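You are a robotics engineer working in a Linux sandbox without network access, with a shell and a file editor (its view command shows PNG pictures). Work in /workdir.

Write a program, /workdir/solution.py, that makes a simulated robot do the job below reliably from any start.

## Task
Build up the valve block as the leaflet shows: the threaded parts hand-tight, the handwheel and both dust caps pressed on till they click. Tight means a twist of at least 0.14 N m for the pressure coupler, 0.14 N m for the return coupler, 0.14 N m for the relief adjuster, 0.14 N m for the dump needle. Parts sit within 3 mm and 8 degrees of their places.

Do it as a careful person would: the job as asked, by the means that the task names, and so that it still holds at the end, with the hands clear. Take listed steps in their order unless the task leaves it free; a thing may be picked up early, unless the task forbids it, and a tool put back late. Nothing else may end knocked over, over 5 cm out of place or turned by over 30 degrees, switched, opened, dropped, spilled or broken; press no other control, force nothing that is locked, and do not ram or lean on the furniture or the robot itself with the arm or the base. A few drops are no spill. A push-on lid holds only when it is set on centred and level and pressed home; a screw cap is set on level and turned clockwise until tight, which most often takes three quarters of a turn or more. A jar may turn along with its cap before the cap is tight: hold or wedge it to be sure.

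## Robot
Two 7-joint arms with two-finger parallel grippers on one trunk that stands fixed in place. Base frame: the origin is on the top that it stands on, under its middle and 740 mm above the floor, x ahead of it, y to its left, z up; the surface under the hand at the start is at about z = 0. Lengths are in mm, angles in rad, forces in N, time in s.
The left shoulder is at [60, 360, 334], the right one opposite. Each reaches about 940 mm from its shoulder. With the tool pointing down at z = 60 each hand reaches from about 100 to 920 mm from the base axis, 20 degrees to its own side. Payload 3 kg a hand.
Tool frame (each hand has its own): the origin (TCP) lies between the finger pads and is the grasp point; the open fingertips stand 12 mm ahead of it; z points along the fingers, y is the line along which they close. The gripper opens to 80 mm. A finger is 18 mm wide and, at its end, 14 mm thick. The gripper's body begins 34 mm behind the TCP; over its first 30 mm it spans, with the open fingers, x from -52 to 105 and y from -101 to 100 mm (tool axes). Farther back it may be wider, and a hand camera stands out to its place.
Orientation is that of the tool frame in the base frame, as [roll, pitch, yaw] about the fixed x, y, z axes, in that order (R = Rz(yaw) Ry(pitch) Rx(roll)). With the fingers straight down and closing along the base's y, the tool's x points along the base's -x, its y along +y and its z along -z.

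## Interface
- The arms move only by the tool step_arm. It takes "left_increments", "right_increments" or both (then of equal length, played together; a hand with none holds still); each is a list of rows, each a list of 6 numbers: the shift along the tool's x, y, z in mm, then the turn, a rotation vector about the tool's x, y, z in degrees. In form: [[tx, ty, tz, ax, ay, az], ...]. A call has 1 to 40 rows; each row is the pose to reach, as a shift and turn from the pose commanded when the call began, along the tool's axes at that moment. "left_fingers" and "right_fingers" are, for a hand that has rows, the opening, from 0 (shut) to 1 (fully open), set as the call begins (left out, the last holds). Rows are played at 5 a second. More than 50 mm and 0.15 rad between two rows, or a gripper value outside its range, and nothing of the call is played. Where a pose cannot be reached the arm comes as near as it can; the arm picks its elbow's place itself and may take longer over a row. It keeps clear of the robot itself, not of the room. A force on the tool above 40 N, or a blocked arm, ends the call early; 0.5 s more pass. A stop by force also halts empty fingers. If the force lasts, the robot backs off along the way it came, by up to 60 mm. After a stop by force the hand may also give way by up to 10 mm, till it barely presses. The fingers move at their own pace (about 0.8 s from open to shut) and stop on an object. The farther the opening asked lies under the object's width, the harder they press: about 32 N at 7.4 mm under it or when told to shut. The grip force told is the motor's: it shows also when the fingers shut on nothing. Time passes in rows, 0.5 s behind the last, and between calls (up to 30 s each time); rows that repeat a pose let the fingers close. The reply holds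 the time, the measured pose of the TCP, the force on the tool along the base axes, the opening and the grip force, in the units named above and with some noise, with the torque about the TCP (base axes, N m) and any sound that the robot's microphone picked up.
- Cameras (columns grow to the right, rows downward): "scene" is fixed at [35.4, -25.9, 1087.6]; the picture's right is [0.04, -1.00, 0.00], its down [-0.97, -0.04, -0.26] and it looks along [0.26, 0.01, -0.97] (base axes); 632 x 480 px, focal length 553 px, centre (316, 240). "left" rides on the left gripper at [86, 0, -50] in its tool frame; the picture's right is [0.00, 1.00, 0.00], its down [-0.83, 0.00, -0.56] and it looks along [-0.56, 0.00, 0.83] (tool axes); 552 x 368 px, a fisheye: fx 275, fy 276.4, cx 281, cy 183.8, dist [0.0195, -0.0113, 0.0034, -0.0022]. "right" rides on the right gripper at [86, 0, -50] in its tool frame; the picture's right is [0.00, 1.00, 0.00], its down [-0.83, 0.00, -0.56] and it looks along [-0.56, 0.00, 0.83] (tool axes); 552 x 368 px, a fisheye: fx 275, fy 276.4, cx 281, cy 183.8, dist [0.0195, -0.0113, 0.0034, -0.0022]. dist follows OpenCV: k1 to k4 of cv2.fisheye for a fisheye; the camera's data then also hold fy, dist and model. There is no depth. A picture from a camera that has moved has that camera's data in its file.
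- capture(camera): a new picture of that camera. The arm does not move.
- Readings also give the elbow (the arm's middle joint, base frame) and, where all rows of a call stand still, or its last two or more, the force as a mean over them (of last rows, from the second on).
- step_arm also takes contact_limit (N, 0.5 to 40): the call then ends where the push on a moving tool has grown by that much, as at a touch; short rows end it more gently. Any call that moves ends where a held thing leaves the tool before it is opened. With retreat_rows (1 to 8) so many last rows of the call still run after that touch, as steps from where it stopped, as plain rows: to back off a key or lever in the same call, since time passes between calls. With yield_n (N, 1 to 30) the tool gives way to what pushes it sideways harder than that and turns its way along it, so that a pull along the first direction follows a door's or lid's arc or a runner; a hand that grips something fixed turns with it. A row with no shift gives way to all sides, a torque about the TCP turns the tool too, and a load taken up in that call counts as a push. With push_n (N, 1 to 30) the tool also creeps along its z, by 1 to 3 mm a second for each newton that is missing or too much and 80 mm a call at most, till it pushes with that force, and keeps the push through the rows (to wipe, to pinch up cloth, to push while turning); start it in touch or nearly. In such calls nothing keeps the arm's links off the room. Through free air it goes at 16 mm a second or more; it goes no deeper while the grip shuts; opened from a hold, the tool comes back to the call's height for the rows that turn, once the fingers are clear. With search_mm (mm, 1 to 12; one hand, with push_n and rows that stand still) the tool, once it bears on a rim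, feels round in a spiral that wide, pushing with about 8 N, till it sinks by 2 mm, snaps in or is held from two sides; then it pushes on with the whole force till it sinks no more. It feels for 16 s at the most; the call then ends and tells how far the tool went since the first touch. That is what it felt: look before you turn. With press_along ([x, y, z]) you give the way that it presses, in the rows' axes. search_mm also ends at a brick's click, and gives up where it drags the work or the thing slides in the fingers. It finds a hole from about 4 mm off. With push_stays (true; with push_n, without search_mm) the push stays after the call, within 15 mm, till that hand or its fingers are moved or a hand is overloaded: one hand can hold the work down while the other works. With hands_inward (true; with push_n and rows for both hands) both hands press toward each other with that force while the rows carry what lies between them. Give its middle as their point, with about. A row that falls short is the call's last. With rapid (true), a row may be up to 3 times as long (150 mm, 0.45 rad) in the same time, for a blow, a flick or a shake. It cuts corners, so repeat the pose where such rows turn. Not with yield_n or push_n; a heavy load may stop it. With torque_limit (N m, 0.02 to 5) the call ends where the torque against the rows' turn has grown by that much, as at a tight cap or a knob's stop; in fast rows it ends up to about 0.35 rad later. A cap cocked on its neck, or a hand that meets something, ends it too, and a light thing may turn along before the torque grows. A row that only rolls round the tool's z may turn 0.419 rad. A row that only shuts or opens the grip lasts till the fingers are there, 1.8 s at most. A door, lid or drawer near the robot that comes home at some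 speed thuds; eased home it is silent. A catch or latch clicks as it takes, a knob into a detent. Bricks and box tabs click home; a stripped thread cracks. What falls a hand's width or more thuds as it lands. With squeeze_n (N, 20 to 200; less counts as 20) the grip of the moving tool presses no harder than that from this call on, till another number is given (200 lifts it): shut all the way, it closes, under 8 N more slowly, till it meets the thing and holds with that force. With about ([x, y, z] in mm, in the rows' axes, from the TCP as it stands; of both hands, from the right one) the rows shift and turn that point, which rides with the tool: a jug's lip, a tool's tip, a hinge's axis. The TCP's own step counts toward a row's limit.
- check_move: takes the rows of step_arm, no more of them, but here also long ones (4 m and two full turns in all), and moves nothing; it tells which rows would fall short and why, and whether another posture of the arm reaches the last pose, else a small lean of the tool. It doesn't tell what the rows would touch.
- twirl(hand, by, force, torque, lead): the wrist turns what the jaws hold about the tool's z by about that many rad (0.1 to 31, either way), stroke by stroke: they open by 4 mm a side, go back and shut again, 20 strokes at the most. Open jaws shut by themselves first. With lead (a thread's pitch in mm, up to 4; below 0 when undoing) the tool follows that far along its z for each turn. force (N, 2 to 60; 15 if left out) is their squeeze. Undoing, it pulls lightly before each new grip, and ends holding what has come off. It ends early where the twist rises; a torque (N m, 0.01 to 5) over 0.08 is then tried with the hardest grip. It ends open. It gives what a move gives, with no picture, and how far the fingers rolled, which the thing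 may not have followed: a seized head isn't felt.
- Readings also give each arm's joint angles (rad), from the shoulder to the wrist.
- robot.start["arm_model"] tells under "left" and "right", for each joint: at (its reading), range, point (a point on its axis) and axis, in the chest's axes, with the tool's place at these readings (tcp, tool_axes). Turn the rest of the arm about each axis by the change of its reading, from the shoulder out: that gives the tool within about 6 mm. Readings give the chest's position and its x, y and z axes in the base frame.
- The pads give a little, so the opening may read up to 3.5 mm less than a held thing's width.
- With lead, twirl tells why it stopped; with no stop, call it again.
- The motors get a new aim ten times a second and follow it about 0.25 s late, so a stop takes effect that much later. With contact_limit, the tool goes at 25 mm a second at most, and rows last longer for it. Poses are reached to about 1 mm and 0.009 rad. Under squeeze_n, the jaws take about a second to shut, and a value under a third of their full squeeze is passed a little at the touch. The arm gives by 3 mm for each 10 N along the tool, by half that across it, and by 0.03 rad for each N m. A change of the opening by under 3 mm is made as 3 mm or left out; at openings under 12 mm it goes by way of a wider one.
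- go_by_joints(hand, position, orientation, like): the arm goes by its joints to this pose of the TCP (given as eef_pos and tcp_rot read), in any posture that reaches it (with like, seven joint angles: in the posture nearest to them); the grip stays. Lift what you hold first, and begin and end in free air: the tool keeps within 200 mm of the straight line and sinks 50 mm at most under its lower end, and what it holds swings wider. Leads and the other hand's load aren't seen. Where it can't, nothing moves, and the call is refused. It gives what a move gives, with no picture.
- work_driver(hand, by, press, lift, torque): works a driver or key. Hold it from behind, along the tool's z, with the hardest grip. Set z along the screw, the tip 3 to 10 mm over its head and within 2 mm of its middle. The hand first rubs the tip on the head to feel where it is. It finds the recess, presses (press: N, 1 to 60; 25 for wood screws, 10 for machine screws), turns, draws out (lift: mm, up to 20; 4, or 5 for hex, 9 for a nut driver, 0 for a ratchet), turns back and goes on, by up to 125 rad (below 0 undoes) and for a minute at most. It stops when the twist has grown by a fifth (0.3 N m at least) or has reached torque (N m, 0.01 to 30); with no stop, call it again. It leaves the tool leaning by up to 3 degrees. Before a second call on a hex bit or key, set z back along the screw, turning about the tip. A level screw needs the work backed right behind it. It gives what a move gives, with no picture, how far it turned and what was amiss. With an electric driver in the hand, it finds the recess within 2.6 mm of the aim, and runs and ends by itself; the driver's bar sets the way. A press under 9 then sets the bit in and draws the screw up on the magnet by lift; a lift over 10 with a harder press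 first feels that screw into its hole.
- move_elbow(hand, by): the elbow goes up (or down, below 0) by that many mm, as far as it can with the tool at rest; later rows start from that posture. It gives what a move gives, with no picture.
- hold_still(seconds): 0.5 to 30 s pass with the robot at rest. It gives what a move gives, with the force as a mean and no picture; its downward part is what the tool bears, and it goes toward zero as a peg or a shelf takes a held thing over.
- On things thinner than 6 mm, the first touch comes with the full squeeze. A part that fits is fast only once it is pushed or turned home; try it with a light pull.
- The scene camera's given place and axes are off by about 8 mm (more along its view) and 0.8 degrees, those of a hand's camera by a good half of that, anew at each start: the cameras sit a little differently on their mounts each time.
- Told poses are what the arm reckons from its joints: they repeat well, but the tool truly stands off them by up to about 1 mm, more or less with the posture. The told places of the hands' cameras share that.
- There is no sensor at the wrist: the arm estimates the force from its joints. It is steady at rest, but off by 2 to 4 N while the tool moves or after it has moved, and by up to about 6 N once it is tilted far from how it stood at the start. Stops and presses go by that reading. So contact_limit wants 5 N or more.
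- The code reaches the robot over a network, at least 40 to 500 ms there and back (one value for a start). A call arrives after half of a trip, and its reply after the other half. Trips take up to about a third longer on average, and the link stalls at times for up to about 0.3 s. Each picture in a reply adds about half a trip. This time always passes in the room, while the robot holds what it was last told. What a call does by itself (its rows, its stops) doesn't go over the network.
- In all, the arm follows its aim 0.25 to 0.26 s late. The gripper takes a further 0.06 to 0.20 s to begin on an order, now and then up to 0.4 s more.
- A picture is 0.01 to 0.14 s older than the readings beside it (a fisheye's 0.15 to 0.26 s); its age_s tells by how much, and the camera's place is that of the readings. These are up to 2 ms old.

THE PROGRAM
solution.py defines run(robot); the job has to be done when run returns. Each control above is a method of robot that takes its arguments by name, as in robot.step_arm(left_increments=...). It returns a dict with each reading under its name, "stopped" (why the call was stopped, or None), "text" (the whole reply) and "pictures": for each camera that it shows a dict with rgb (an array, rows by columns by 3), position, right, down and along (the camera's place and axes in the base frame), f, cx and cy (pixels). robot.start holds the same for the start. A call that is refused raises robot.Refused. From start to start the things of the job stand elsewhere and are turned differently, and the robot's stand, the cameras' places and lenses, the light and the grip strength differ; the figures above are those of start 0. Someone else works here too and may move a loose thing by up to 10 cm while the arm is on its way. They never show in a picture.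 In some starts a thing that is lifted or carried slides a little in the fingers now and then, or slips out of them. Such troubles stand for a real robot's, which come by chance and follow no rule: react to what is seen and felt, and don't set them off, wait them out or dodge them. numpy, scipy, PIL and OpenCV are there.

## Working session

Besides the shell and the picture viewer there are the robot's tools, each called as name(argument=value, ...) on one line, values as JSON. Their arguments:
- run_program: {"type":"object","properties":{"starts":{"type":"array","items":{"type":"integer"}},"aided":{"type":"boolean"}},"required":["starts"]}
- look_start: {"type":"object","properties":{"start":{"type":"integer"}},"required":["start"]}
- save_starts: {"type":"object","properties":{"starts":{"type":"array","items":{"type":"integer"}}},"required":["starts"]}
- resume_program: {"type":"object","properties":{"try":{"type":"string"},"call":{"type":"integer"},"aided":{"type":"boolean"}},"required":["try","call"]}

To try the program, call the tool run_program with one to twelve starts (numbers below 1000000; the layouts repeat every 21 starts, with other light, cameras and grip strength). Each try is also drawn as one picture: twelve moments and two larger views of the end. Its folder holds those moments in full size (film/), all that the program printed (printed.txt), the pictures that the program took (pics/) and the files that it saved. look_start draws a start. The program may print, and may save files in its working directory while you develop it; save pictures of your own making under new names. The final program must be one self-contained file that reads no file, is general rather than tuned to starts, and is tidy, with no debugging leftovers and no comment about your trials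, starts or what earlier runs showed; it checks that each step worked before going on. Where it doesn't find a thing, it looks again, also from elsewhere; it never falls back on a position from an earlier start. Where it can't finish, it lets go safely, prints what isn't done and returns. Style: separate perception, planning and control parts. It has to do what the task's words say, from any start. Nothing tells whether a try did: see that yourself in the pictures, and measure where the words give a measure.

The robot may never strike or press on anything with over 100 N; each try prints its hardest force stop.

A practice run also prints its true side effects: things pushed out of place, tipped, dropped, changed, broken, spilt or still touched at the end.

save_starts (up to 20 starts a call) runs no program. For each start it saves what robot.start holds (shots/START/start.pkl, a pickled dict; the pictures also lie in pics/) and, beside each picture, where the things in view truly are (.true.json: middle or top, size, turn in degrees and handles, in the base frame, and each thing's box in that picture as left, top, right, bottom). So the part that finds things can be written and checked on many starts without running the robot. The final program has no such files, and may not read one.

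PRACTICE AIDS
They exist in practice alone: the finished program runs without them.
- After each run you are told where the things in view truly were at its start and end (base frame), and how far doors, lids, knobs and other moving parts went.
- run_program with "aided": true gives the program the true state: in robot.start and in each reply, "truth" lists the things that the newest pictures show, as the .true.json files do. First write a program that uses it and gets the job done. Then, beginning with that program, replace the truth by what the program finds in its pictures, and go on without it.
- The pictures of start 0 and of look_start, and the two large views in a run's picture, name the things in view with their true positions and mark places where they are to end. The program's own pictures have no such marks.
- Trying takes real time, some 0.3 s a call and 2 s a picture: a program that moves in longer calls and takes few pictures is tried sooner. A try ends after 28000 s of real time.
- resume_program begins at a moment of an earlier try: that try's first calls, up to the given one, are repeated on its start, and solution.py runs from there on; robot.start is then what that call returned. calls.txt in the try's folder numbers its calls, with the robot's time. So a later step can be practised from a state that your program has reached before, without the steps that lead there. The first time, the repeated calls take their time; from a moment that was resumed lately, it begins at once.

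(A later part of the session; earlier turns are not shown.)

```bash
cd /workdir && cat src/20_view.py src/25_scene.py
```

```text
# ======================================================================================
# Perception: pictures, and fitting outlines to their edges
# ======================================================================================

FINGER_CORNERS = (grid((-9, 9), (0, 14), (-8, 11)),
                  np.r_[grid((-10, 10), (3, 16), (-5,)), grid((-11, 11), (12, 31), (-25, -40))])


def sample(image, pixels):
    """The image's values at these places, which may lie between pixels; zero outside."""
    flat = np.ascontiguousarray(pixels, np.float32).reshape(1, -1, 2)
    pieces = [cv2.remap(image, flat[:, i:i + 30000], None, cv2.INTER_LINEAR)[0] for i in range(0, flat.shape[1], 30000)]
    return np.concatenate(pieces or [image[0, :0]]).reshape(pixels.shape[:-1] + image.shape[2:]).astype(np.float32)


class View:
    """A picture of a hand's fisheye camera, with the pose of that camera."""

    def __init__(self, hand, picture, tool, mount, opening):
        self.hand, self.tool, self.camera = hand, tool, tool @ mount
        self.focal, self.centre = np.float32([picture["f"], picture["fy"]]), np.float32([picture["cx"], picture["cy"]])
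        self.fisheye = np.float32(picture["dist"])
        self.fine = cv2.GaussianBlur(np.asarray(picture["rgb"], np.uint16) * 256, (0, 0), 0.7)
        self.grain = max(float(np.median(np.linalg.norm(np.diff(self.rgb[::4], axis=1), axis=-1))), 0.8)
        self.open = self._open_part(opening)

    @property
    def rgb(self):
        return self.fine.astype(np.float32) / 256

    def colours(self, pixels):
        return sample(self.fine, pixels) / 256

    def _stretch(self, angle):
        """How much farther from the picture's middle the lens puts a ray than its angle alone would."""
        square, (k1, k2, k3, k4) = np.minimum(angle * angle, 1.7), self.fisheye
        return 1 + square * (k1 + square * (k2 + square * (k3 + square * k4)))

    def lens(self, points):
        """Pixels of points that are given in the camera's own frame."""
        x, y, z = points[..., 0], points[..., 1], points[..., 2]
        aside = np.sqrt(x * x + y * y + 1e-9)
        angle = np.arctan2(aside, z)
        scale, pixels = angle * self._stretch(angle) / aside, np.empty(x.shape + (2,), x.dtype)
        pixels[..., 0] = x * scale * self.focal[0] + self.centre[0]
        pixels[..., 1] = y * scale * self.focal[1] + self.centre[1]
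        return pixels

    def project(self, points):
        return self.lens(np.float32(points @ self.camera.R) - np.float32(self.camera.p @ self.camera.R))

    def rays(self, pixels):
        flat = (pixels - self.centre) / self.focal
        angle = bent = np.maximum(np.linalg.norm(flat, axis=-1, keepdims=True), 1e-9)
        for _ in range(3):
            angle = bent / self._stretch(angle)
        return np.concatenate([flat * np.sin(angle) / bent, np.cos(angle)], -1) @ self.camera.R.T

    def _open_part(self, opening):
        """Marks the pixels that lie within the lens's circle and show nothing of the hand."""
        rows, columns = np.indices(self.fine.shape[:2])
        mask = (np.hypot(columns - self.centre[0], rows - self.centre[1]) < 1.02 * self.focal[0]).astype(np.uint8)
        mask[-30:] = 0
        for side, corners in product((1, -1), FINGER_CORNERS):
            pixels = self.project(self.tool.apply((corners + (0, opening / 2, 0)) * (1, side, 1)))
            cv2.fillConvexPoly(mask, cv2.convexHull(np.int32(pixels + 0.5)), 0)
        return cv2.erode(mask, np.ones((5, 5)), borderValue=0)

    def sees(self, points, solids=()):
        """Which points lie in the open part of the picture with none of the solids before them."""
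        return in_sight(solids, self.camera.p, points) & (sample(self.open, self.project(points)) > 0.5)

    def edges_near(self, pixels, normals, reach):
        """For each pixel the offset along its normal to the best edge, and a weight for it."""
        offsets = np.arange(-reach - 2, reach + 2.01, 0.5)
        line_of = pixels[:, None] + offsets[:, None] * normals[:, None]
        before, after = (self.colours(line_of + side * normals[:, None, ::-1] * (1, -1)) for side in (-1, 1))
        profile, offsets = before + after, offsets[2:-2]
        across, along = (profile[:, 2:] - profile[:, :-2]) / 2, (after - before)[:, 1:-1] / 2
        strength = np.maximum(np.linalg.norm(across, axis=-1) - np.linalg.norm(along, axis=-1), 0) / self.grain
        before, here, after = strength[:, :-2], strength[:, 1:-1], strength[:, 2:]
        merit = np.sqrt(here) * ((here >= before) & (here > after)) * np.exp(-0.5 * (offsets / reach) ** 2)
        best = (np.arange(len(pixels)), merit.argmax(1))
        shift = 0.25 * (after - before)[best] / np.maximum((2 * here - before - after)[best], 1e-6)
        return offsets[best[1]] + np.clip(shift, -0.25, 0.25), np.clip((merit[best] ** 2 - 1.2) / 4, 0, 1)


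def ring(radius, z, x=0.0, y=0.0, step=2.5):
    """An outline is an array of points, each with its tangent. This one is a level circle."""
    angles = np.linspace(0, 2 * np.pi, max(8, int(2 * np.pi * radius / step)), endpoint=False)
    c, s, zero = np.cos(angles), np.sin(angles), np.zeros_like(angles)
    return np.c_[x + radius * c, y + radius * s, zero + z, -s, c, zero]


def line(start, end, step=5.0):
    way = np.subtract(end, start)
    count = max(1, round(np.linalg.norm(way) / step))
    return np.c_[start + way * (np.arange(count)[:, None] + 0.5) / count, np.tile(unit(way), (count, 1))]


def rectangle(half_x, half_y, z, corner):
    """The straight sides of a level rectangle whose corners are cut."""
    return np.vstack([line((s * half_x, corner - half_y, z), (s * half_x, half_y - corner, z)) for s in (1, -1)]
                     + [line((corner - half_x, s * half_y, z), (half_x - corner, s * half_y, z)) for s in (1, -1)])


def trace(view, pose, outline):
    """Pixels and normals of an outline that stands at this pose in the camera's frame."""
    pixels = view.lens(pose.apply(outline[:, :3]))
    along = unit(view.lens(pose.apply(outline[:, :3] + 0.2 * outline[:, 3:])) - pixels)
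    return pixels, along[:, ::-1] * (1, -1)


def align(views, outlines, place, guess, leeway, reaches):
    """Fit figures so that outlines fall on the edges of their views, one outline for each view.

    place(figures) gives the outlines' poses in their cameras' frames, outlines(poses) what can be seen
    of them there. Returns the figures, and for each view the share of its outline that found an edge.
    """
    figures, leeway = np.array(guess, float), np.asarray(leeway, float)
    for reach in reaches:
        poses, pulls = place(figures), []
        for view, pose, outline in zip(views, poses, outlines(poses)):
            pixels, normals = trace(view, pose, outline)
            offsets, weights = view.edges_near(pixels, normals, reach)
            pulls.append((outline[:, :3], normals, pixels + normals * offsets[:, None], weights))

        def misses(trial):
            return np.concatenate([((view.lens(pose.apply(points)) - targets) * normals).sum(1)
                                   for view, pose, (points, normals, targets, _) in zip(views, place(trial), pulls)])

        miss, weights = misses(figures), np.concatenate([pull[3] for pull in pulls])
        slope = np.array([(misses(figures + 0.05 * step) - miss) / 0.05 for step in np.eye(len(figures))]).T
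        change = np.zeros(len(figures))
        for _ in range(4):
            trust = weights / (1 + ((miss + slope @ change) / (0.35 * reach)) ** 2)
            change = -np.linalg.solve(slope.T * trust @ slope + np.diag(leeway ** -2.0),
                                      slope.T * trust @ miss + (figures - guess) * leeway ** -2.0)
        figures = figures + change
    found = np.split(weights * (np.abs(miss + slope @ change) < 1), np.cumsum([len(pull[3]) for pull in pulls])[:-1])
    return figures, np.array([share.mean() if len(share) else 0.0 for share in found])


# ======================================================================================
# Perception: the block, the boards, the leaflet and the cameras' own seats
# ======================================================================================

def fixture_outline(fixture):
    half_x, half_y, height = fixture.size
    return np.vstack([rectangle(half_x, half_y, height, fixture.corner)]
                     + [ring(radius, height, x, y) for x, y, radius in fixture.holes])


def fixture_matches(views, fixture, yaw, xs, ys):
    """For each place of a grid, how well a bright top with the fixture's dark holes is seen there."""
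    cell = xs[1] - xs[0]
    span = [cell * np.arange(-((half + 12) // cell), (half + 12) // cell + 1) for half in fixture.size[:2]]
    points = (grid(*span, (0,)) @ turn("z", yaw)).reshape(len(span[0]), len(span[1]), 3)
    body = box(level(0, 0), -np.array(fixture.size), fixture.size, fixture.corner)
    holes = [cylinder(level(x, y), radius, -50, 50) for x, y, radius in fixture.holes]
    pattern = np.clip(0.5 - np.maximum(distance_to([body], points), -distance_to(holes, points)) / 4, 0, 1)
    xs, ys = (np.arange(along[0] + more[0], along[-1] + more[-1] + 1, cell) for along, more in zip((xs, ys), span))
    plane, matches = grid(xs, ys, fixture.size[2:]).reshape(len(xs), len(ys), 3), []
    for view in views:
        pixels = view.project(plane)
        match = cv2.matchTemplate(view.colours(pixels)[..., 0], pattern.astype(np.float32), cv2.TM_CCOEFF_NORMED)
        shown = cv2.matchTemplate(sample(view.open, pixels), np.ones(pattern.shape, np.float32), cv2.TM_CCORR)
        matches.append(ndimage.maximum_filter(match * (shown > 0.8 * pattern.size), 5) + 0.2 * match)
    return np.sort(matches, 0)[-2:].transpose(1, 2, 0) @ (0.3, 0.7)


def find_block(views, cell=3):
    """Where the block stands with a board to each side of it, or None."""
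    xs, ys = np.arange(120, 480, cell), np.arange(-420, 420, cell)
    best, best_match = None, 0.5
    for yaw in (0, -5, 5):
        shifts = [turn("z", yaw) @ (0, fixture.aside, 0) for fixture in FIXTURES]
        match = np.mean([fixture_matches(views, fixture, yaw, xs + shift[0], ys + shift[1])
                         for fixture, shift in zip(FIXTURES, shifts)], 0)
        if match.max() > best_match:
            best, best_match = level(*grid(xs, ys)[match.argmax()], 0, yaw), match.max()
    return best


def seen_outline(view, bench, fixtures=FIXTURES):
    """The fixtures' edges, in the block's frame, that a view shows."""
    outline = np.vstack([fixture_outline(fixture) + (0, fixture.aside, 0, 0, 0, 0) for fixture in fixtures])
    return outline[view.sees(bench.block.apply(outline[:, :3]) + UP, bench.fixed() + bench.parts())]


def calibrate(views, bench, mounts):
    """Correct the block's place and the cameras' mounts, so that the fixtures' edges fit all views.

    Returns the typical share of the edges that were found.
    """
    outlines = [seen_outline(view, bench) for view in views]

    def unpack(figures):
        return (bench.block @ level(*figures[:2], 0, figures[2]),
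                {hand: mounts[hand] @ nudged(part) for hand, part in zip(HANDS, figures[3:].reshape(2, 6))})

    def place(figures):
        block, trial = unpack(figures)
        return [(view.tool @ trial[view.hand]).inverse() @ block for view in views]

    leeway = [8, 8, 3] + [5, 5, 6, 0.6, 0.6, 0.6] * 2
    figures, shares = align(views, lambda poses: outlines, place, np.zeros(15), leeway, (14, 10, 7, 5, 3, 2, 1.5, 1.5))
    bench.block, corrected = unpack(figures)
    mounts.update(corrected)
    for view in views:
        view.camera = view.tool @ mounts[view.hand]
    return float(np.median(shares))


def block_drift(view, bench):
    """How far from its known place this view shows the block: the arm's own error in this posture."""
    outline = seen_outline(view, bench, [BLOCK])
    return align([view], lambda poses: [outline], lambda drift: [view.camera.inverse() @ bench.block.shifted(drift)],
                 np.zeros(3), (0.3, 0.3, 0.2), (4, 2, 1.5))[0]


def leaflet_outline(inset):
    """The edges of the leaflet's face, drawn in by so much."""
    side, top = LEAFLET_WIDTH / 2 - inset, LEAFLET_HEIGHT - inset
    corners = np.array([(0, -side, inset), (0, side, inset), (0, side, top), (0, -side, top)]) @ turn("y", LEAFLET_LEAN).T
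    return np.vstack([line(a, b, 20) for a, b in zip(corners, np.roll(corners, -1, 0))])


def find_leaflet(views, block):
    """Where the leaflet's white face stands out from what lies round it, or None."""
    inner, outer = leaflet_outline(14)[:, :3], leaflet_outline(-16)[:, :3]
    outer[outer[:, 2] < 0] = outer[outer[:, 2] < 0] * (0, 1, 0) + (-18, 0, 0)
    places = grid(range(80, 330, 12), range(-330, 331, 15), (0,)) + block.p
    best, best_contrast = None, 0.25
    whites = [np.percentile(view.rgb[::4, ::4, 0], 95) for view in views]
    for yaw in range(-35, 36, 5):
        means = []
        for points in (inner, outer):
            total, count = np.zeros(len(places)), np.full(len(places), 10.0)
            for view, white in zip(views, whites):
                pixels = view.project(places[:, None] + points @ turn("z", yaw).T)
                seen, brightness = sample(view.open, pixels), np.minimum(view.colours(pixels)[..., 0] / white, 1)
                total, count = total + (seen * brightness).sum(1), count + seen.sum(1)
            means.append((total + 5) / count)
        contrast = means[0] - means[1]
        if contrast.max() > best_contrast:
            best, best_contrast = level(*places[contrast.argmax()], yaw), contrast.max()
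    return best and fit_leaflet(views, best, (9, 6, 4, 3))


def fit_leaflet(views, guess, reaches):
    outline = leaflet_outline(0)

    def place(figures):
        return [view.camera.inverse() @ guess @ level(*figures[:2], 0, figures[2]) for view in views]

    seen = [outline[view.sees(guess.apply(outline[:, :3]))] for view in views]
    x, y, yaw = align(views, lambda poses: seen, place, np.zeros(3), (12, 12, 4), reaches)[0]
    return guess @ level(x, y, 0, yaw)
```

```bash
cd /workdir && cat src/40_kin.py; cat ed.py; awk 'length>125 {print FILENAME": "FNR": "length}' src/*.py
```

```text
# ======================================================================================
# Planning: the robot's body
# ======================================================================================

def rod(start, end, radius, count):
    """A row of spheres, each as x, y, z, radius."""
    return np.c_[np.linspace(start, end, count), np.full(count, radius)]


LINK_A = (0, 0, 0, 82.5, -82.5, 0, 88)       # modified Denavit-Hartenberg figures of an arm
LINK_D = (0, 0, 316, 0, 384, 0, 0)
LINK_TWIST = (0, -90, 90, 90, -90, 90, 90)
JOINT_SIGN = {"left": (-1, 1, -1, -1, -1, -1, -1), "right": (1, 1, 1, -1, 1, -1, 1)}
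JOINT_ZERO = (0, 0, 0, 0, 0, np.pi, 0)
TOOL_LENGTH = 207.0
LINK_SPHERES = (
    np.r_[rod((0, -75, 0), (0, -30, 0), 58, 2), rod((0, -15, -65), (0, 0, -170), 58, 3)],
    np.r_[rod((0, 0, 30), (0, 0, 75), 58, 2), rod((0, -65, 15), (0, -170, 0), 58, 3)],
    np.r_[rod((0, 0, -110), (30, 10, -50), 58, 2), rod((82, 20, 0), (82, 60, 0), 55, 2)],
    np.r_[rod((0, 0, 20), (0, 0, 60), 55, 2), rod((-50, 50, 10), (-82, 95, 0), 58, 2)],
    np.r_[rod((0, 0, -230), (0, 35, -185), 56, 2), rod((0, 75, -145), (0, 95, -55), 36, 4),
          rod((0, 45, 0), (0, 80, 0), 52, 2)],
    np.r_[[(0, 0, 0, 50)], rod((85, -10, 0), (85, 38, 0), 48, 2)],
    rod((0, 0, 45), (0, 0, 72), 47, 2),
)
HAND_SPHERES = np.r_[
    rod((0, -86, -50), (0, 86, -50), 17, 11), rod((0, -80, -68), (0, 80, -68), 24, 8),
    rod((0, -78, -88), (0, 78, -88), 25, 7), rod((-38, 0, -57), (-38, 0, -74), 19, 2),
    rod((0, -65, -130), (0, 65, -130), 28, 2), rod((35, 0, -92), (72, 0, -74), 9, 4),
    rod((93, -7, -62), (93, 7, -62), 20, 2)]
FINGER_SPHERES = np.r_[grid((-5, 0, 5), (4, 10), (8, 2), (4,)), grid((-3, 3), (7,), (-5,), (7,)),
                       grid((-7.8, 7.8), (12.8,), (10.6, 4), (2,)), [(0, 14, -14, 10), (0, 18, -27, 11)]]
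GUARDED_SPHERES = np.array([                 # the hand as the robot reckons it, to keep it off the arms' feet
    (x, side * y, z, radius) for side in (-1, 1) for x, y, z, radius in
    ((99, 10, -56, 17), (0, 82, -42, 33), (-7, 85, -71, 31), (-24, 6, -55, 44), (-16, 80, -131, 25))], float)
FINGERTIP = 12.0
PAD_X, PAD_Z = (-8.5, 8.5), (-5.0, 11.0)     # where the pads bear, in the tool frame
CAMERA = Pose(np.array([86.0, 0.0, -50.0]), turn("y", -34) @ turn("z", 90))
ARM_MARGIN, HAND_MARGIN, FINGER_MARGIN = 8.0, 3.0, 1.0
OWN_BODY_MARGIN = 22.0                       # the arms refuse to come much nearer to each other,
FOLD_LIMIT = 3.11                            # and to fold a twisted forearm farther against the upper arm
BOUNDS = [box(level(0, 0), low, high) for low, high in (       # the bench, and how far the arms may swing out
    ((-2000, -2000, -900), (2000, 2000, 0)), ((-2000, -2000, 0), (-450, 2000, 2000)),
    ((-2000, -2000, 0), (2000, -1000, 2000)), ((-2000, 1000, 0), (2000, 2000, 2000)))]


def gripper_spheres(*openings):
    """The hand and its fingers at these openings, in the tool frame."""
    finger = np.vstack([FINGER_SPHERES + (0, opening / 2, 0, 0) for opening in openings])
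    return np.r_[HAND_SPHERES + (0, 0, 0, HAND_MARGIN), finger, finger * (1, -1, 1, 1)]


class Chain:
    """Kinematics of one arm, for many postures at once."""

    def __init__(self, hand, start):
        model = start["arm_model"][hand]
        self.sign = np.array(JOINT_SIGN[hand])
        self.low, self.high = np.array(model["range"]).T
        self.shoulder = np.array(model["point"][0]) + start["chest position"]
        self.twists = [turn("x", twist) for twist in LINK_TWIST]
        self.tool_turn = np.eye(3)
        self.tool_turn = self.frames([model["at"]])[1][0, 7].T @ nearest_rotation(np.array(model["tool_axes"]).T)

    def frames(self, postures):
        """Origins and axes of the seven links and of the tool."""
        angles = np.asarray(postures, float) * self.sign + JOINT_ZERO
        count = len(angles)
        origins, axes = np.empty((count, 8, 3)), np.empty((count, 8, 3, 3))
        p, R = np.tile(self.shoulder, (count, 1)), np.tile(np.eye(3), (count, 1, 1))
        for j in range(7):
            R = (R.reshape(-1, 3) @ self.twists[j]).reshape(-1, 3, 3)
            p = p + LINK_A[j] * R[..., 0] + LINK_D[j] * R[..., 2]
            c, s = np.cos(angles[:, j, None]), np.sin(angles[:, j, None])
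            R = np.stack([c * R[..., 0] + s * R[..., 1], c * R[..., 1] - s * R[..., 0], R[..., 2]], -1)
            origins[:, j], axes[:, j] = p, R
        origins[:, 7], axes[:, 7] = p + TOOL_LENGTH * R[..., 2], R @ self.tool_turn
        return origins, axes

    def tool(self, posture):
        origins, axes = self.frames([posture])
        return Pose(origins[0, 7], axes[0, 7])

    def spheres(self, postures, tool_spheres):
        """Centres (per posture), radii and link numbers of the spheres that cover arm and tool."""
        origins, axes = self.frames(postures)
        groups = [s + (0, 0, 0, ARM_MARGIN) for s in LINK_SPHERES] + [tool_spheres]
        centres = [origins[:, j, None] + s[:, :3] @ axes[:, j].transpose(0, 2, 1) for j, s in enumerate(groups)]
        links = np.concatenate([np.full(len(s), j) for j, s in enumerate(groups)])
        return np.concatenate(centres, 1), np.concatenate(groups)[:, 3], links

    def room(self, postures):
        """How far the joint nearest to its end is from it."""
        return np.minimum(postures - self.low, self.high - postures).min(-1)

    def solve(self, p, R, seeds, steps=40, centring=0.3):
        """Postures near the seeds that bring the tool to these poses, and which of them do."""
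        q = np.array(seeds, float)
        low, high = self.low + 0.03, self.high - 0.03
        for step in range(steps):
            origins, axes = self.frames(q)
            miss = np.c_[(p - origins[:, 7]) / 300,
                         Rotation.from_matrix(R @ axes[:, 7].transpose(0, 2, 1)).as_rotvec()]
            pivots = axes[:, :7, :, 2] * self.sign[:, None]
            jacobian = np.concatenate([np.cross(pivots, origins[:, 7:] - origins[:, :7]) / 300, pivots], 2)
            urge = np.clip(low + 0.5 - q, 0, None) - np.clip(q - high + 0.5, 0, None)
            urge *= centring * (step < steps - 6)
            free = np.ones_like(q)
            for _ in range(2):
                jt = jacobian * free[..., None]
                j = jt.transpose(0, 2, 1)
                pull = np.linalg.solve(j @ jt + 1e-3 * np.eye(6), miss[..., None] - j @ urge[..., None])
                change = urge * free + (jt @ pull)[..., 0]
                free *= ~(((q <= low) & (change < 0)) | ((q >= high) & (change > 0)))
            change *= np.minimum(1, 0.5 / (np.abs(change).max(1, keepdims=True) + 1e-9))
            q = np.clip(q + change, low, high)
        return q, np.linalg.norm(miss, axis=1) < 0.003

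    def raised(self, postures, heights):
        """Postures like these, with the tool about so much higher."""
        origins, axes = self.frames(postures)
        return self.solve(origins[:, 7] + np.outer(heights, UP), axes[:, 7], postures, 4)[0]

    def seeds(self, points):
        """Random postures that face these points roughly, elbow up."""
        towards = np.asarray(points) - self.shoulder
        count = len(towards)
        q = RANDOM.uniform((-0.7, -0.3, -0.7, 1.8, -2.6, -0.2, -3.3), (0.7, 0.8, 0.7, 2.9, 2.6, 1.3, 1.8), (count, 7))
        q[:, 0] += self.sign[0] * np.arctan2(towards[:, 1], towards[:, 0])
        q[:, 4] *= RANDOM.choice([0.2, 1.0], count)
        return np.clip(q, self.low + 0.1, self.high - 0.1)


def foot_solids(shoulder):
    """The fixed foot of an arm."""
    foot = level(shoulder[0], shoulder[1])
    return [cylinder(foot, 73, 0, 45), cylinder(foot, 66, 0, 90), cylinder(foot, 59, 0, 145),
            box(foot, (-155, -97, 0), (25, 97, 16), 25), box(foot, (-145, -76, 0), (10, 76, 80), 25),
            box(foot, (-105, -62, 0), (0, 62, 120), 25)]


def guard_solids(shoulder):
    """The room round an arm's foot and column that the robot keeps its hands out of."""
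    foot = level(shoulder[0] + 6, shoulder[1] + 6)
    return [box(foot, (-152, -82, 52), (82, 82, 100), 82), cylinder(foot, 82, 52, 380)]


def mast_solids():
    """The camera mast between the arms."""
    foot = level(0, 0)
    return [cylinder(foot, 53, 0, 50), cylinder(foot, 45, 0, 68), cylinder(foot, 32, 0, 95),
            box(foot, (-110, -29, 91), (76, 29, 113), 6), cylinder(Pose(np.array([4.0, 0, 110]), turn("y", -13)), 20, 0, 900)]


class Space:
    """Where one arm may be: clear of the solids, the guards, the other arm and itself."""

    def __init__(self, chain, tool_spheres, solids, guards, other_arm):
        self.chain, self.tool_spheres, self.other_arm = chain, tool_spheres, other_arm
        self.solids, self.guards = BOUNDS + solids, guards

    def tightness(self, p, R):
        """What it costs that the tool comes near to things along each of these paths; infinite where it would touch.

        At need the hand may use up most of its margin.
        """
        centres = p[:, :, None] + self.tool_spheres[:, :3] @ R.swapaxes(2, 3)
        gaps, body = self._gaps(self.solids, centres, self.tool_spheres[:, 3]).min(1), len(HAND_SPHERES)
        used, fingers, guarded = -gaps[:, :body].min(1), gaps[:, body:].min(1), self._guard_gaps(p, R).min(1)
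        cost = (0.12 * (np.clip(1 - gaps / 9, 0, 1) ** 2).sum(1) + (used > 0) * (2 + 2 * used)
                + 5 * np.clip(FINGER_MARGIN - fingers, 0, None) + np.clip(5 - guarded, 0, None))
        return np.where((used < HAND_MARGIN - 0.5) & (fingers > 0) & (guarded > 0), cost, np.inf)

    def _guard_gaps(self, p, R):
        centres = p[..., None, :] + GUARDED_SPHERES[:, :3] @ R.swapaxes(-1, -2)
        return self._gaps(self.guards, centres, GUARDED_SPHERES[:, 3]).min(-1)

    def gaps(self, postures):
        """For each posture the smallest gaps of each sort: the tool's to the solids and the guards, then the arm's."""
        centres, radii, links = self.chain.spheres(postures, self.tool_spheres)
        tool, outer, wrist, inner = links == 7, links >= 2, links >= 4, links <= 1
        forearm = np.flatnonzero(links == 4)[:5]
        other, other_radii = self.other_arm
        fold = postures[:, 3] - 0.3 * np.sin(postures[:, 4])
        return np.column_stack([
            self._gaps(self.solids, centres[:, tool], radii[tool]).min(1),
            self._guard_gaps(*(frames[:, 7] for frames in self.chain.frames(postures))),
            self._gaps(self.solids + self.guards, centres[:, outer & ~tool], radii[outer & ~tool]).min(1),
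            400 * (FOLD_LIMIT - fold),
            self._between(centres[:, wrist], radii[wrist], centres[:, inner], radii[inner] + 12),
            self._between(centres[:, tool], radii[tool], centres[:, forearm], radii[forearm] - 20),
            self._between(centres[:, outer], radii[outer], other[None], other_radii + OWN_BODY_MARGIN)])

    @staticmethod
    def _gaps(solids, centres, radii):
        """Gaps between these spheres and the solids; those over 40 mm count as 40."""
        flat, radii = centres.reshape(-1, 3), np.broadcast_to(radii, centres.shape[:-1]).ravel()
        gaps, (x, y, z) = np.full(len(flat), 40.0), np.ascontiguousarray(flat.T)
        for solid in solids:
            extent, middle = np.abs(solid.pose.R) @ solid.half + 40, solid.pose.p
            near = np.flatnonzero(np.abs(z - middle[2]) - radii < extent[2])
            near = near[(np.abs(x[near] - middle[0]) - radii[near] < extent[0])
                        & (np.abs(y[near] - middle[1]) - radii[near] < extent[1])]
            if len(near):
                gaps[near] = np.minimum(gaps[near], distance_to([solid], flat[near]) - radii[near])
        return gaps.reshape(centres.shape[:-1])

    @staticmethod
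    def _between(a, a_radii, b, b_radii):
        squares = (a * a).sum(-1)[:, :, None] + (b * b).sum(-1)[:, None] - 2 * a @ b.transpose(0, 2, 1)
        return (np.sqrt(np.maximum(squares, 0)) - a_radii[:, None] - b_radii).min((1, 2))

    def _waypoints(self, ends, count, spread):
        """Random postures between two others, with the tool higher; a third of them with the elbow up."""
        chain, along = self.chain, np.clip(RANDOM.uniform(-0.3, 1.3, (count, 1)), 0, 1)
        shares = np.c_[1 - along, along]
        postures = shares @ ends + RANDOM.normal(0, spread, (count, 7)) * RANDOM.random((count, 1))
        postures = chain.raised(postures, RANDOM.uniform(0, 500 * spread, count))
        postures[::3, :4] = chain.seeds(shares[::3] @ chain.frames(ends)[0][:, 7])[:, :4]
        postures = np.r_[postures, chain.raised(np.tile(ends, (3, 1)), np.repeat((40, 90, 160), 2))]
        return np.clip(postures, chain.low + 0.06, chain.high - 0.06)

    def route(self, start, goal, margin, hints=()):
        """Postures from start to goal with straight, clear joint moves between them, or None."""
        ends = np.array([start, goal])
        end_gaps = np.minimum(self.gaps(ends) - 1, margin)

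        def free(postures):
            """The margin may shrink near an end to what that end itself has."""
            away = np.abs(postures[:, None] - ends).max(-1, keepdims=True)
            return (self.gaps(postures) >= np.minimum((end_gaps + 40 * away).min(1), margin)).all(1)

        def clear(a, b):
            return free(np.linspace(a, b, int(np.abs(b - a).max() / 0.035) + 2)).all()

        if clear(start, goal):
            return [goal]
        for count, spread in ((60, 0.2), (150, 0.35), (400, 0.7)):
            nodes = np.vstack([self._waypoints(ends, count, spread), *hints])
            nodes = np.r_[ends, nodes[free(nodes)]]
            cost = np.linalg.norm((nodes[:, None] - nodes) * (1, 1.3, 1, 1, 0.6, 0.6, 0.4), axis=2) + 0.2
            for end, share in product((0, 1), (0.5, 0.25, 0.75, 0.12, 0.38, 0.62)):
                linked = np.flatnonzero(cost[end])
                barred = linked[~free(ends[end] + share * (nodes[linked] - ends[end]))]
                cost[end, barred] = cost[barred, end] = 0
            checked = set()
            for _ in range(120):
                before = dijkstra(cost, indices=0, return_predecessors=True)[1]
                if before[1] < 0:
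                    break
                path = [1]
                while path[0] != 0:
                    path.insert(0, before[path[0]])
                for a, b in zip(path, path[1:]):
                    if (a, b) not in checked and not clear(nodes[a], nodes[b]):
                        cost[a, b] = cost[b, a] = 0
                        break
                    checked.add((a, b))
                else:
                    return list(nodes[path[1:]])
        return None


def sub(f,a,b):
    f='/workdir/src/'+f if not f.startswith(('dev','/')) else f
    s=open(f).read(); assert s.count(a)==1,(f,a,s.count(a)); open(f,'w').write(s.replace(a,b))
def between(f,a,z,b):
    f='/workdir/src/'+f if not f.startswith(('dev','/')) else f
    s=open(f).read(); assert s.count(a)==1,(f,a,s.count(a)); i=s.index(a); j=s.index(z,i+len(a)) if z else len(s); open(f,'w').write(s[:i]+b+s[j:])
src/10_parts.py: 256: 128
src/30_match.py: 149: 133
src/30_match.py: 183: 153
src/30_match.py: 232: 132
src/30_match.py: 256: 130
src/40_kin.py: 154: 126
src/45_plan.py: 134: 139
src/45_plan.py: 174: 130
src/45_plan.py: 222: 133
src/45_plan.py: 231: 134
src/45_plan.py: 344: 130
src/45_plan.py: 367: 127
src/45_plan.py: 383: 131
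src/45_plan.py: 386: 140
src/45_plan.py: 387: 133
src/60_look.py: 50: 128
src/60_look.py: 86: 126
src/60_look.py: 91: 128
src/60_look.py: 100: 127
src/70_work.py: 82: 131
```

```bash
cd /workdir && cp -r src src_029 && awk 'length>120 {print FILENAME":"FNR":"length": "$0}' src/*.py
```

```text
src/10_parts.py:104:125: PROBES = [np.zeros(3)] + [radius * turn("z", yaw + 25 * radius)[:, 0] for radius in (1.1, 2.2) for yaw in range(0, 720, 144)]
src/10_parts.py:169:122:     return [kind for kind in KINDS if sum(item.kind is kind for item in items) < sum(step.kind is kind for step in STEPS)]
src/10_parts.py:256:128:         rims = np.vstack([ring(radius, z) for bottom, top, radius in item.kind.sections() for z in np.linspace(bottom, top, 4)])
src/25_scene.py:84:122:     corners = np.array([(0, -side, inset), (0, side, inset), (0, side, top), (0, -side, top)]) @ turn("y", LEAFLET_LEAN).T
src/30_match.py:149:133:         return (cv2.remap(self.layers, columns, rows, cv2.INTER_LINEAR, borderValue=128).reshape(rows.shape) - np.float32(128)) / 127
src/30_match.py:167:122:         """The points of a part that could give a clue, from its centre, with the layer to read and the weight of each."""
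src/30_match.py:183:153:         worth *= np.maximum(self.read(self.view.project(points), LAYERS.index("plain")), np.where((GREYS <= layers) & (layers < len(MATERIALS)), 1, 0.2))
src/30_match.py:232:132:             total[:, near] += np.sqrt(np.maximum(clue.read(clue.view.project(places[near]), np.arange(len(MATERIALS))[:, None]), 0))
src/30_match.py:239:122:     """How much lighter than its rim a hollow part's foot is within, at the least, in the views that face it; else nan."""
src/30_match.py:256:130:     clues = sorted(clues, key=lambda clue: np.linalg.norm(clue.view.camera.p - point) / (clue.shows(spots, 20).mean() + 0.01))[:4]
src/40_kin.py:154:126:             box(foot, (-110, -29, 91), (76, 29, 113), 6), cylinder(Pose(np.array([4.0, 0, 110]), turn("y", -13)), 20, 0, 900)]
src/45_plan.py:44:123:     return np.array([[pose.p for pose in path] for path in paths]), np.array([[pose.R for pose in path] for path in paths])
src/45_plan.py:125:123:         return [about(item.centre, yaw) @ tool for yaw in np.arange(swerve, 360 + swerve, step)] if item.stands else [tool]
src/45_plan.py:134:139:             styles.append((over_floor(item.pose.apply(height * UP), heading + yaw, pitch), abs(pitch) / 60 + abs(height - kind.grip) / 30))
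src/45_plan.py:137:125:             tool, cost = over_floor(item.centre, heading + yaw, pitch, aside), BY_THE_ENDS + abs(pitch) / 30 + abs(aside) / 3
src/45_plan.py:144:125:             found += [Grasp(item, tools, 2 * radius, 2.3 * radius + gap, cost + extra) for gap, extra in ((16, 0), (7, 2.5))]
src/45_plan.py:166:123:         space.solids += [item.hull().grown(8) for item in self.bench.loose + self.bench.fitted if item.top > CRUISING - 26]
src/45_plan.py:174:130:         gaps = np.linalg.norm(centres[:, links >= 4, :2] - self.rig.chains[other(hand)].shoulder[:2], axis=-1) - radii[links >= 4]
src/45_plan.py:218:123:         """Poses from which each point is seen so many times, from differing sides, about so far, and best along a line."""
src/45_plan.py:222:133:                 options += [place for hand in hands for place in self._camera_places(hand, points, distance, count, elevations, dip)]
src/45_plan.py:231:134:         quality *= in_sight(self.rig.outline() + (self.bench.obstacles(self.bench.loose) if self.bench.leaflet else []), eyes, points)
src/45_plan.py:259:121:         good &= (space.chain.room(postures) > 0.12) & (space.gaps(postures).min(1) > 14) & (np.abs(postures[:, 4]) < 1.8)
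src/45_plan.py:299:124:             first = way_out(target.pose @ in_hand.inverse(), UP, max(target.over, part.top + 18), target.over - part.bottom)
src/45_plan.py:344:130:                         best = replace(pick, cost=grasp.cost + pick.cost + place.cost, grasp=grasp, targets=targets, onward=place)
src/45_plan.py:367:127:             return next(filter(self.restaging, sorted(near, key=lambda part: np.linalg.norm(part.centre - item.centre))), None)
src/45_plan.py:371:125:         """A way for one finger of the open hand to push a part out of a tight place. The path starts where the push ends."""
src/45_plan.py:383:131:             start = tool.shifted((item.centre - behind - tip) * (1, 1, 0) + (floor + 2.5 - lowest(tool, gripper_spheres(80))) * UP)
src/45_plan.py:386:140:         costs = self.space(HANDS[0], 80).tightness(*stacked([path[NUDGE_POSES - 1:] for path in paths])) - np.minimum(room, 100).sum(1) / 15
src/45_plan.py:387:133:         reaches = [self.reach(hand, self.space(hand, 80, [item]), paths, costs + RANDOM.uniform(0, 5, len(costs))) for hand in HANDS]
src/50_rig.py:32:125:         return self.mast + self.feet + [cylinder(level(*chain.shoulder[:2]), 65, 140, 400) for chain in self.chains.values()]
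src/60_look.py:50:128:                          for view in self.watch(holes[side * (holes[:, 1] - bench.block.p[1]) > -100], 180, 4, 6, hands=[hand])]
src/60_look.py:86:126:         clues = self.clues(self.watch(points, 160, 2, 2, along=item.pose.z if item.kind.hollow and not item.stands else None))
src/60_look.py:91:128:         there = [seen for seen in self.bench.loose if seen.kind is item.kind and np.linalg.norm(seen.centre - item.centre) < 25]
src/60_look.py:100:127:                 best = max((item for item in self.bench.loose if item.kind is kind), key=lambda item: item.match, default=None)
src/70_work.py:82:131:             self.set_down(self.plan.free_targets(part.kind, round(part.tilt) if part.stands else 90 + part.kind.lean, part.centre))
src/70_work.py:112:122:             rig.glide(hand, Pose(reach.goal.p + (step.entry - step.home) * UP, reach.hover.R), 8, step.kind.twirl_opening)
src/70_work.py:133:121:                 """Heads for the top of the part as if its foot were this high; returns how high that turns out to be."""
```

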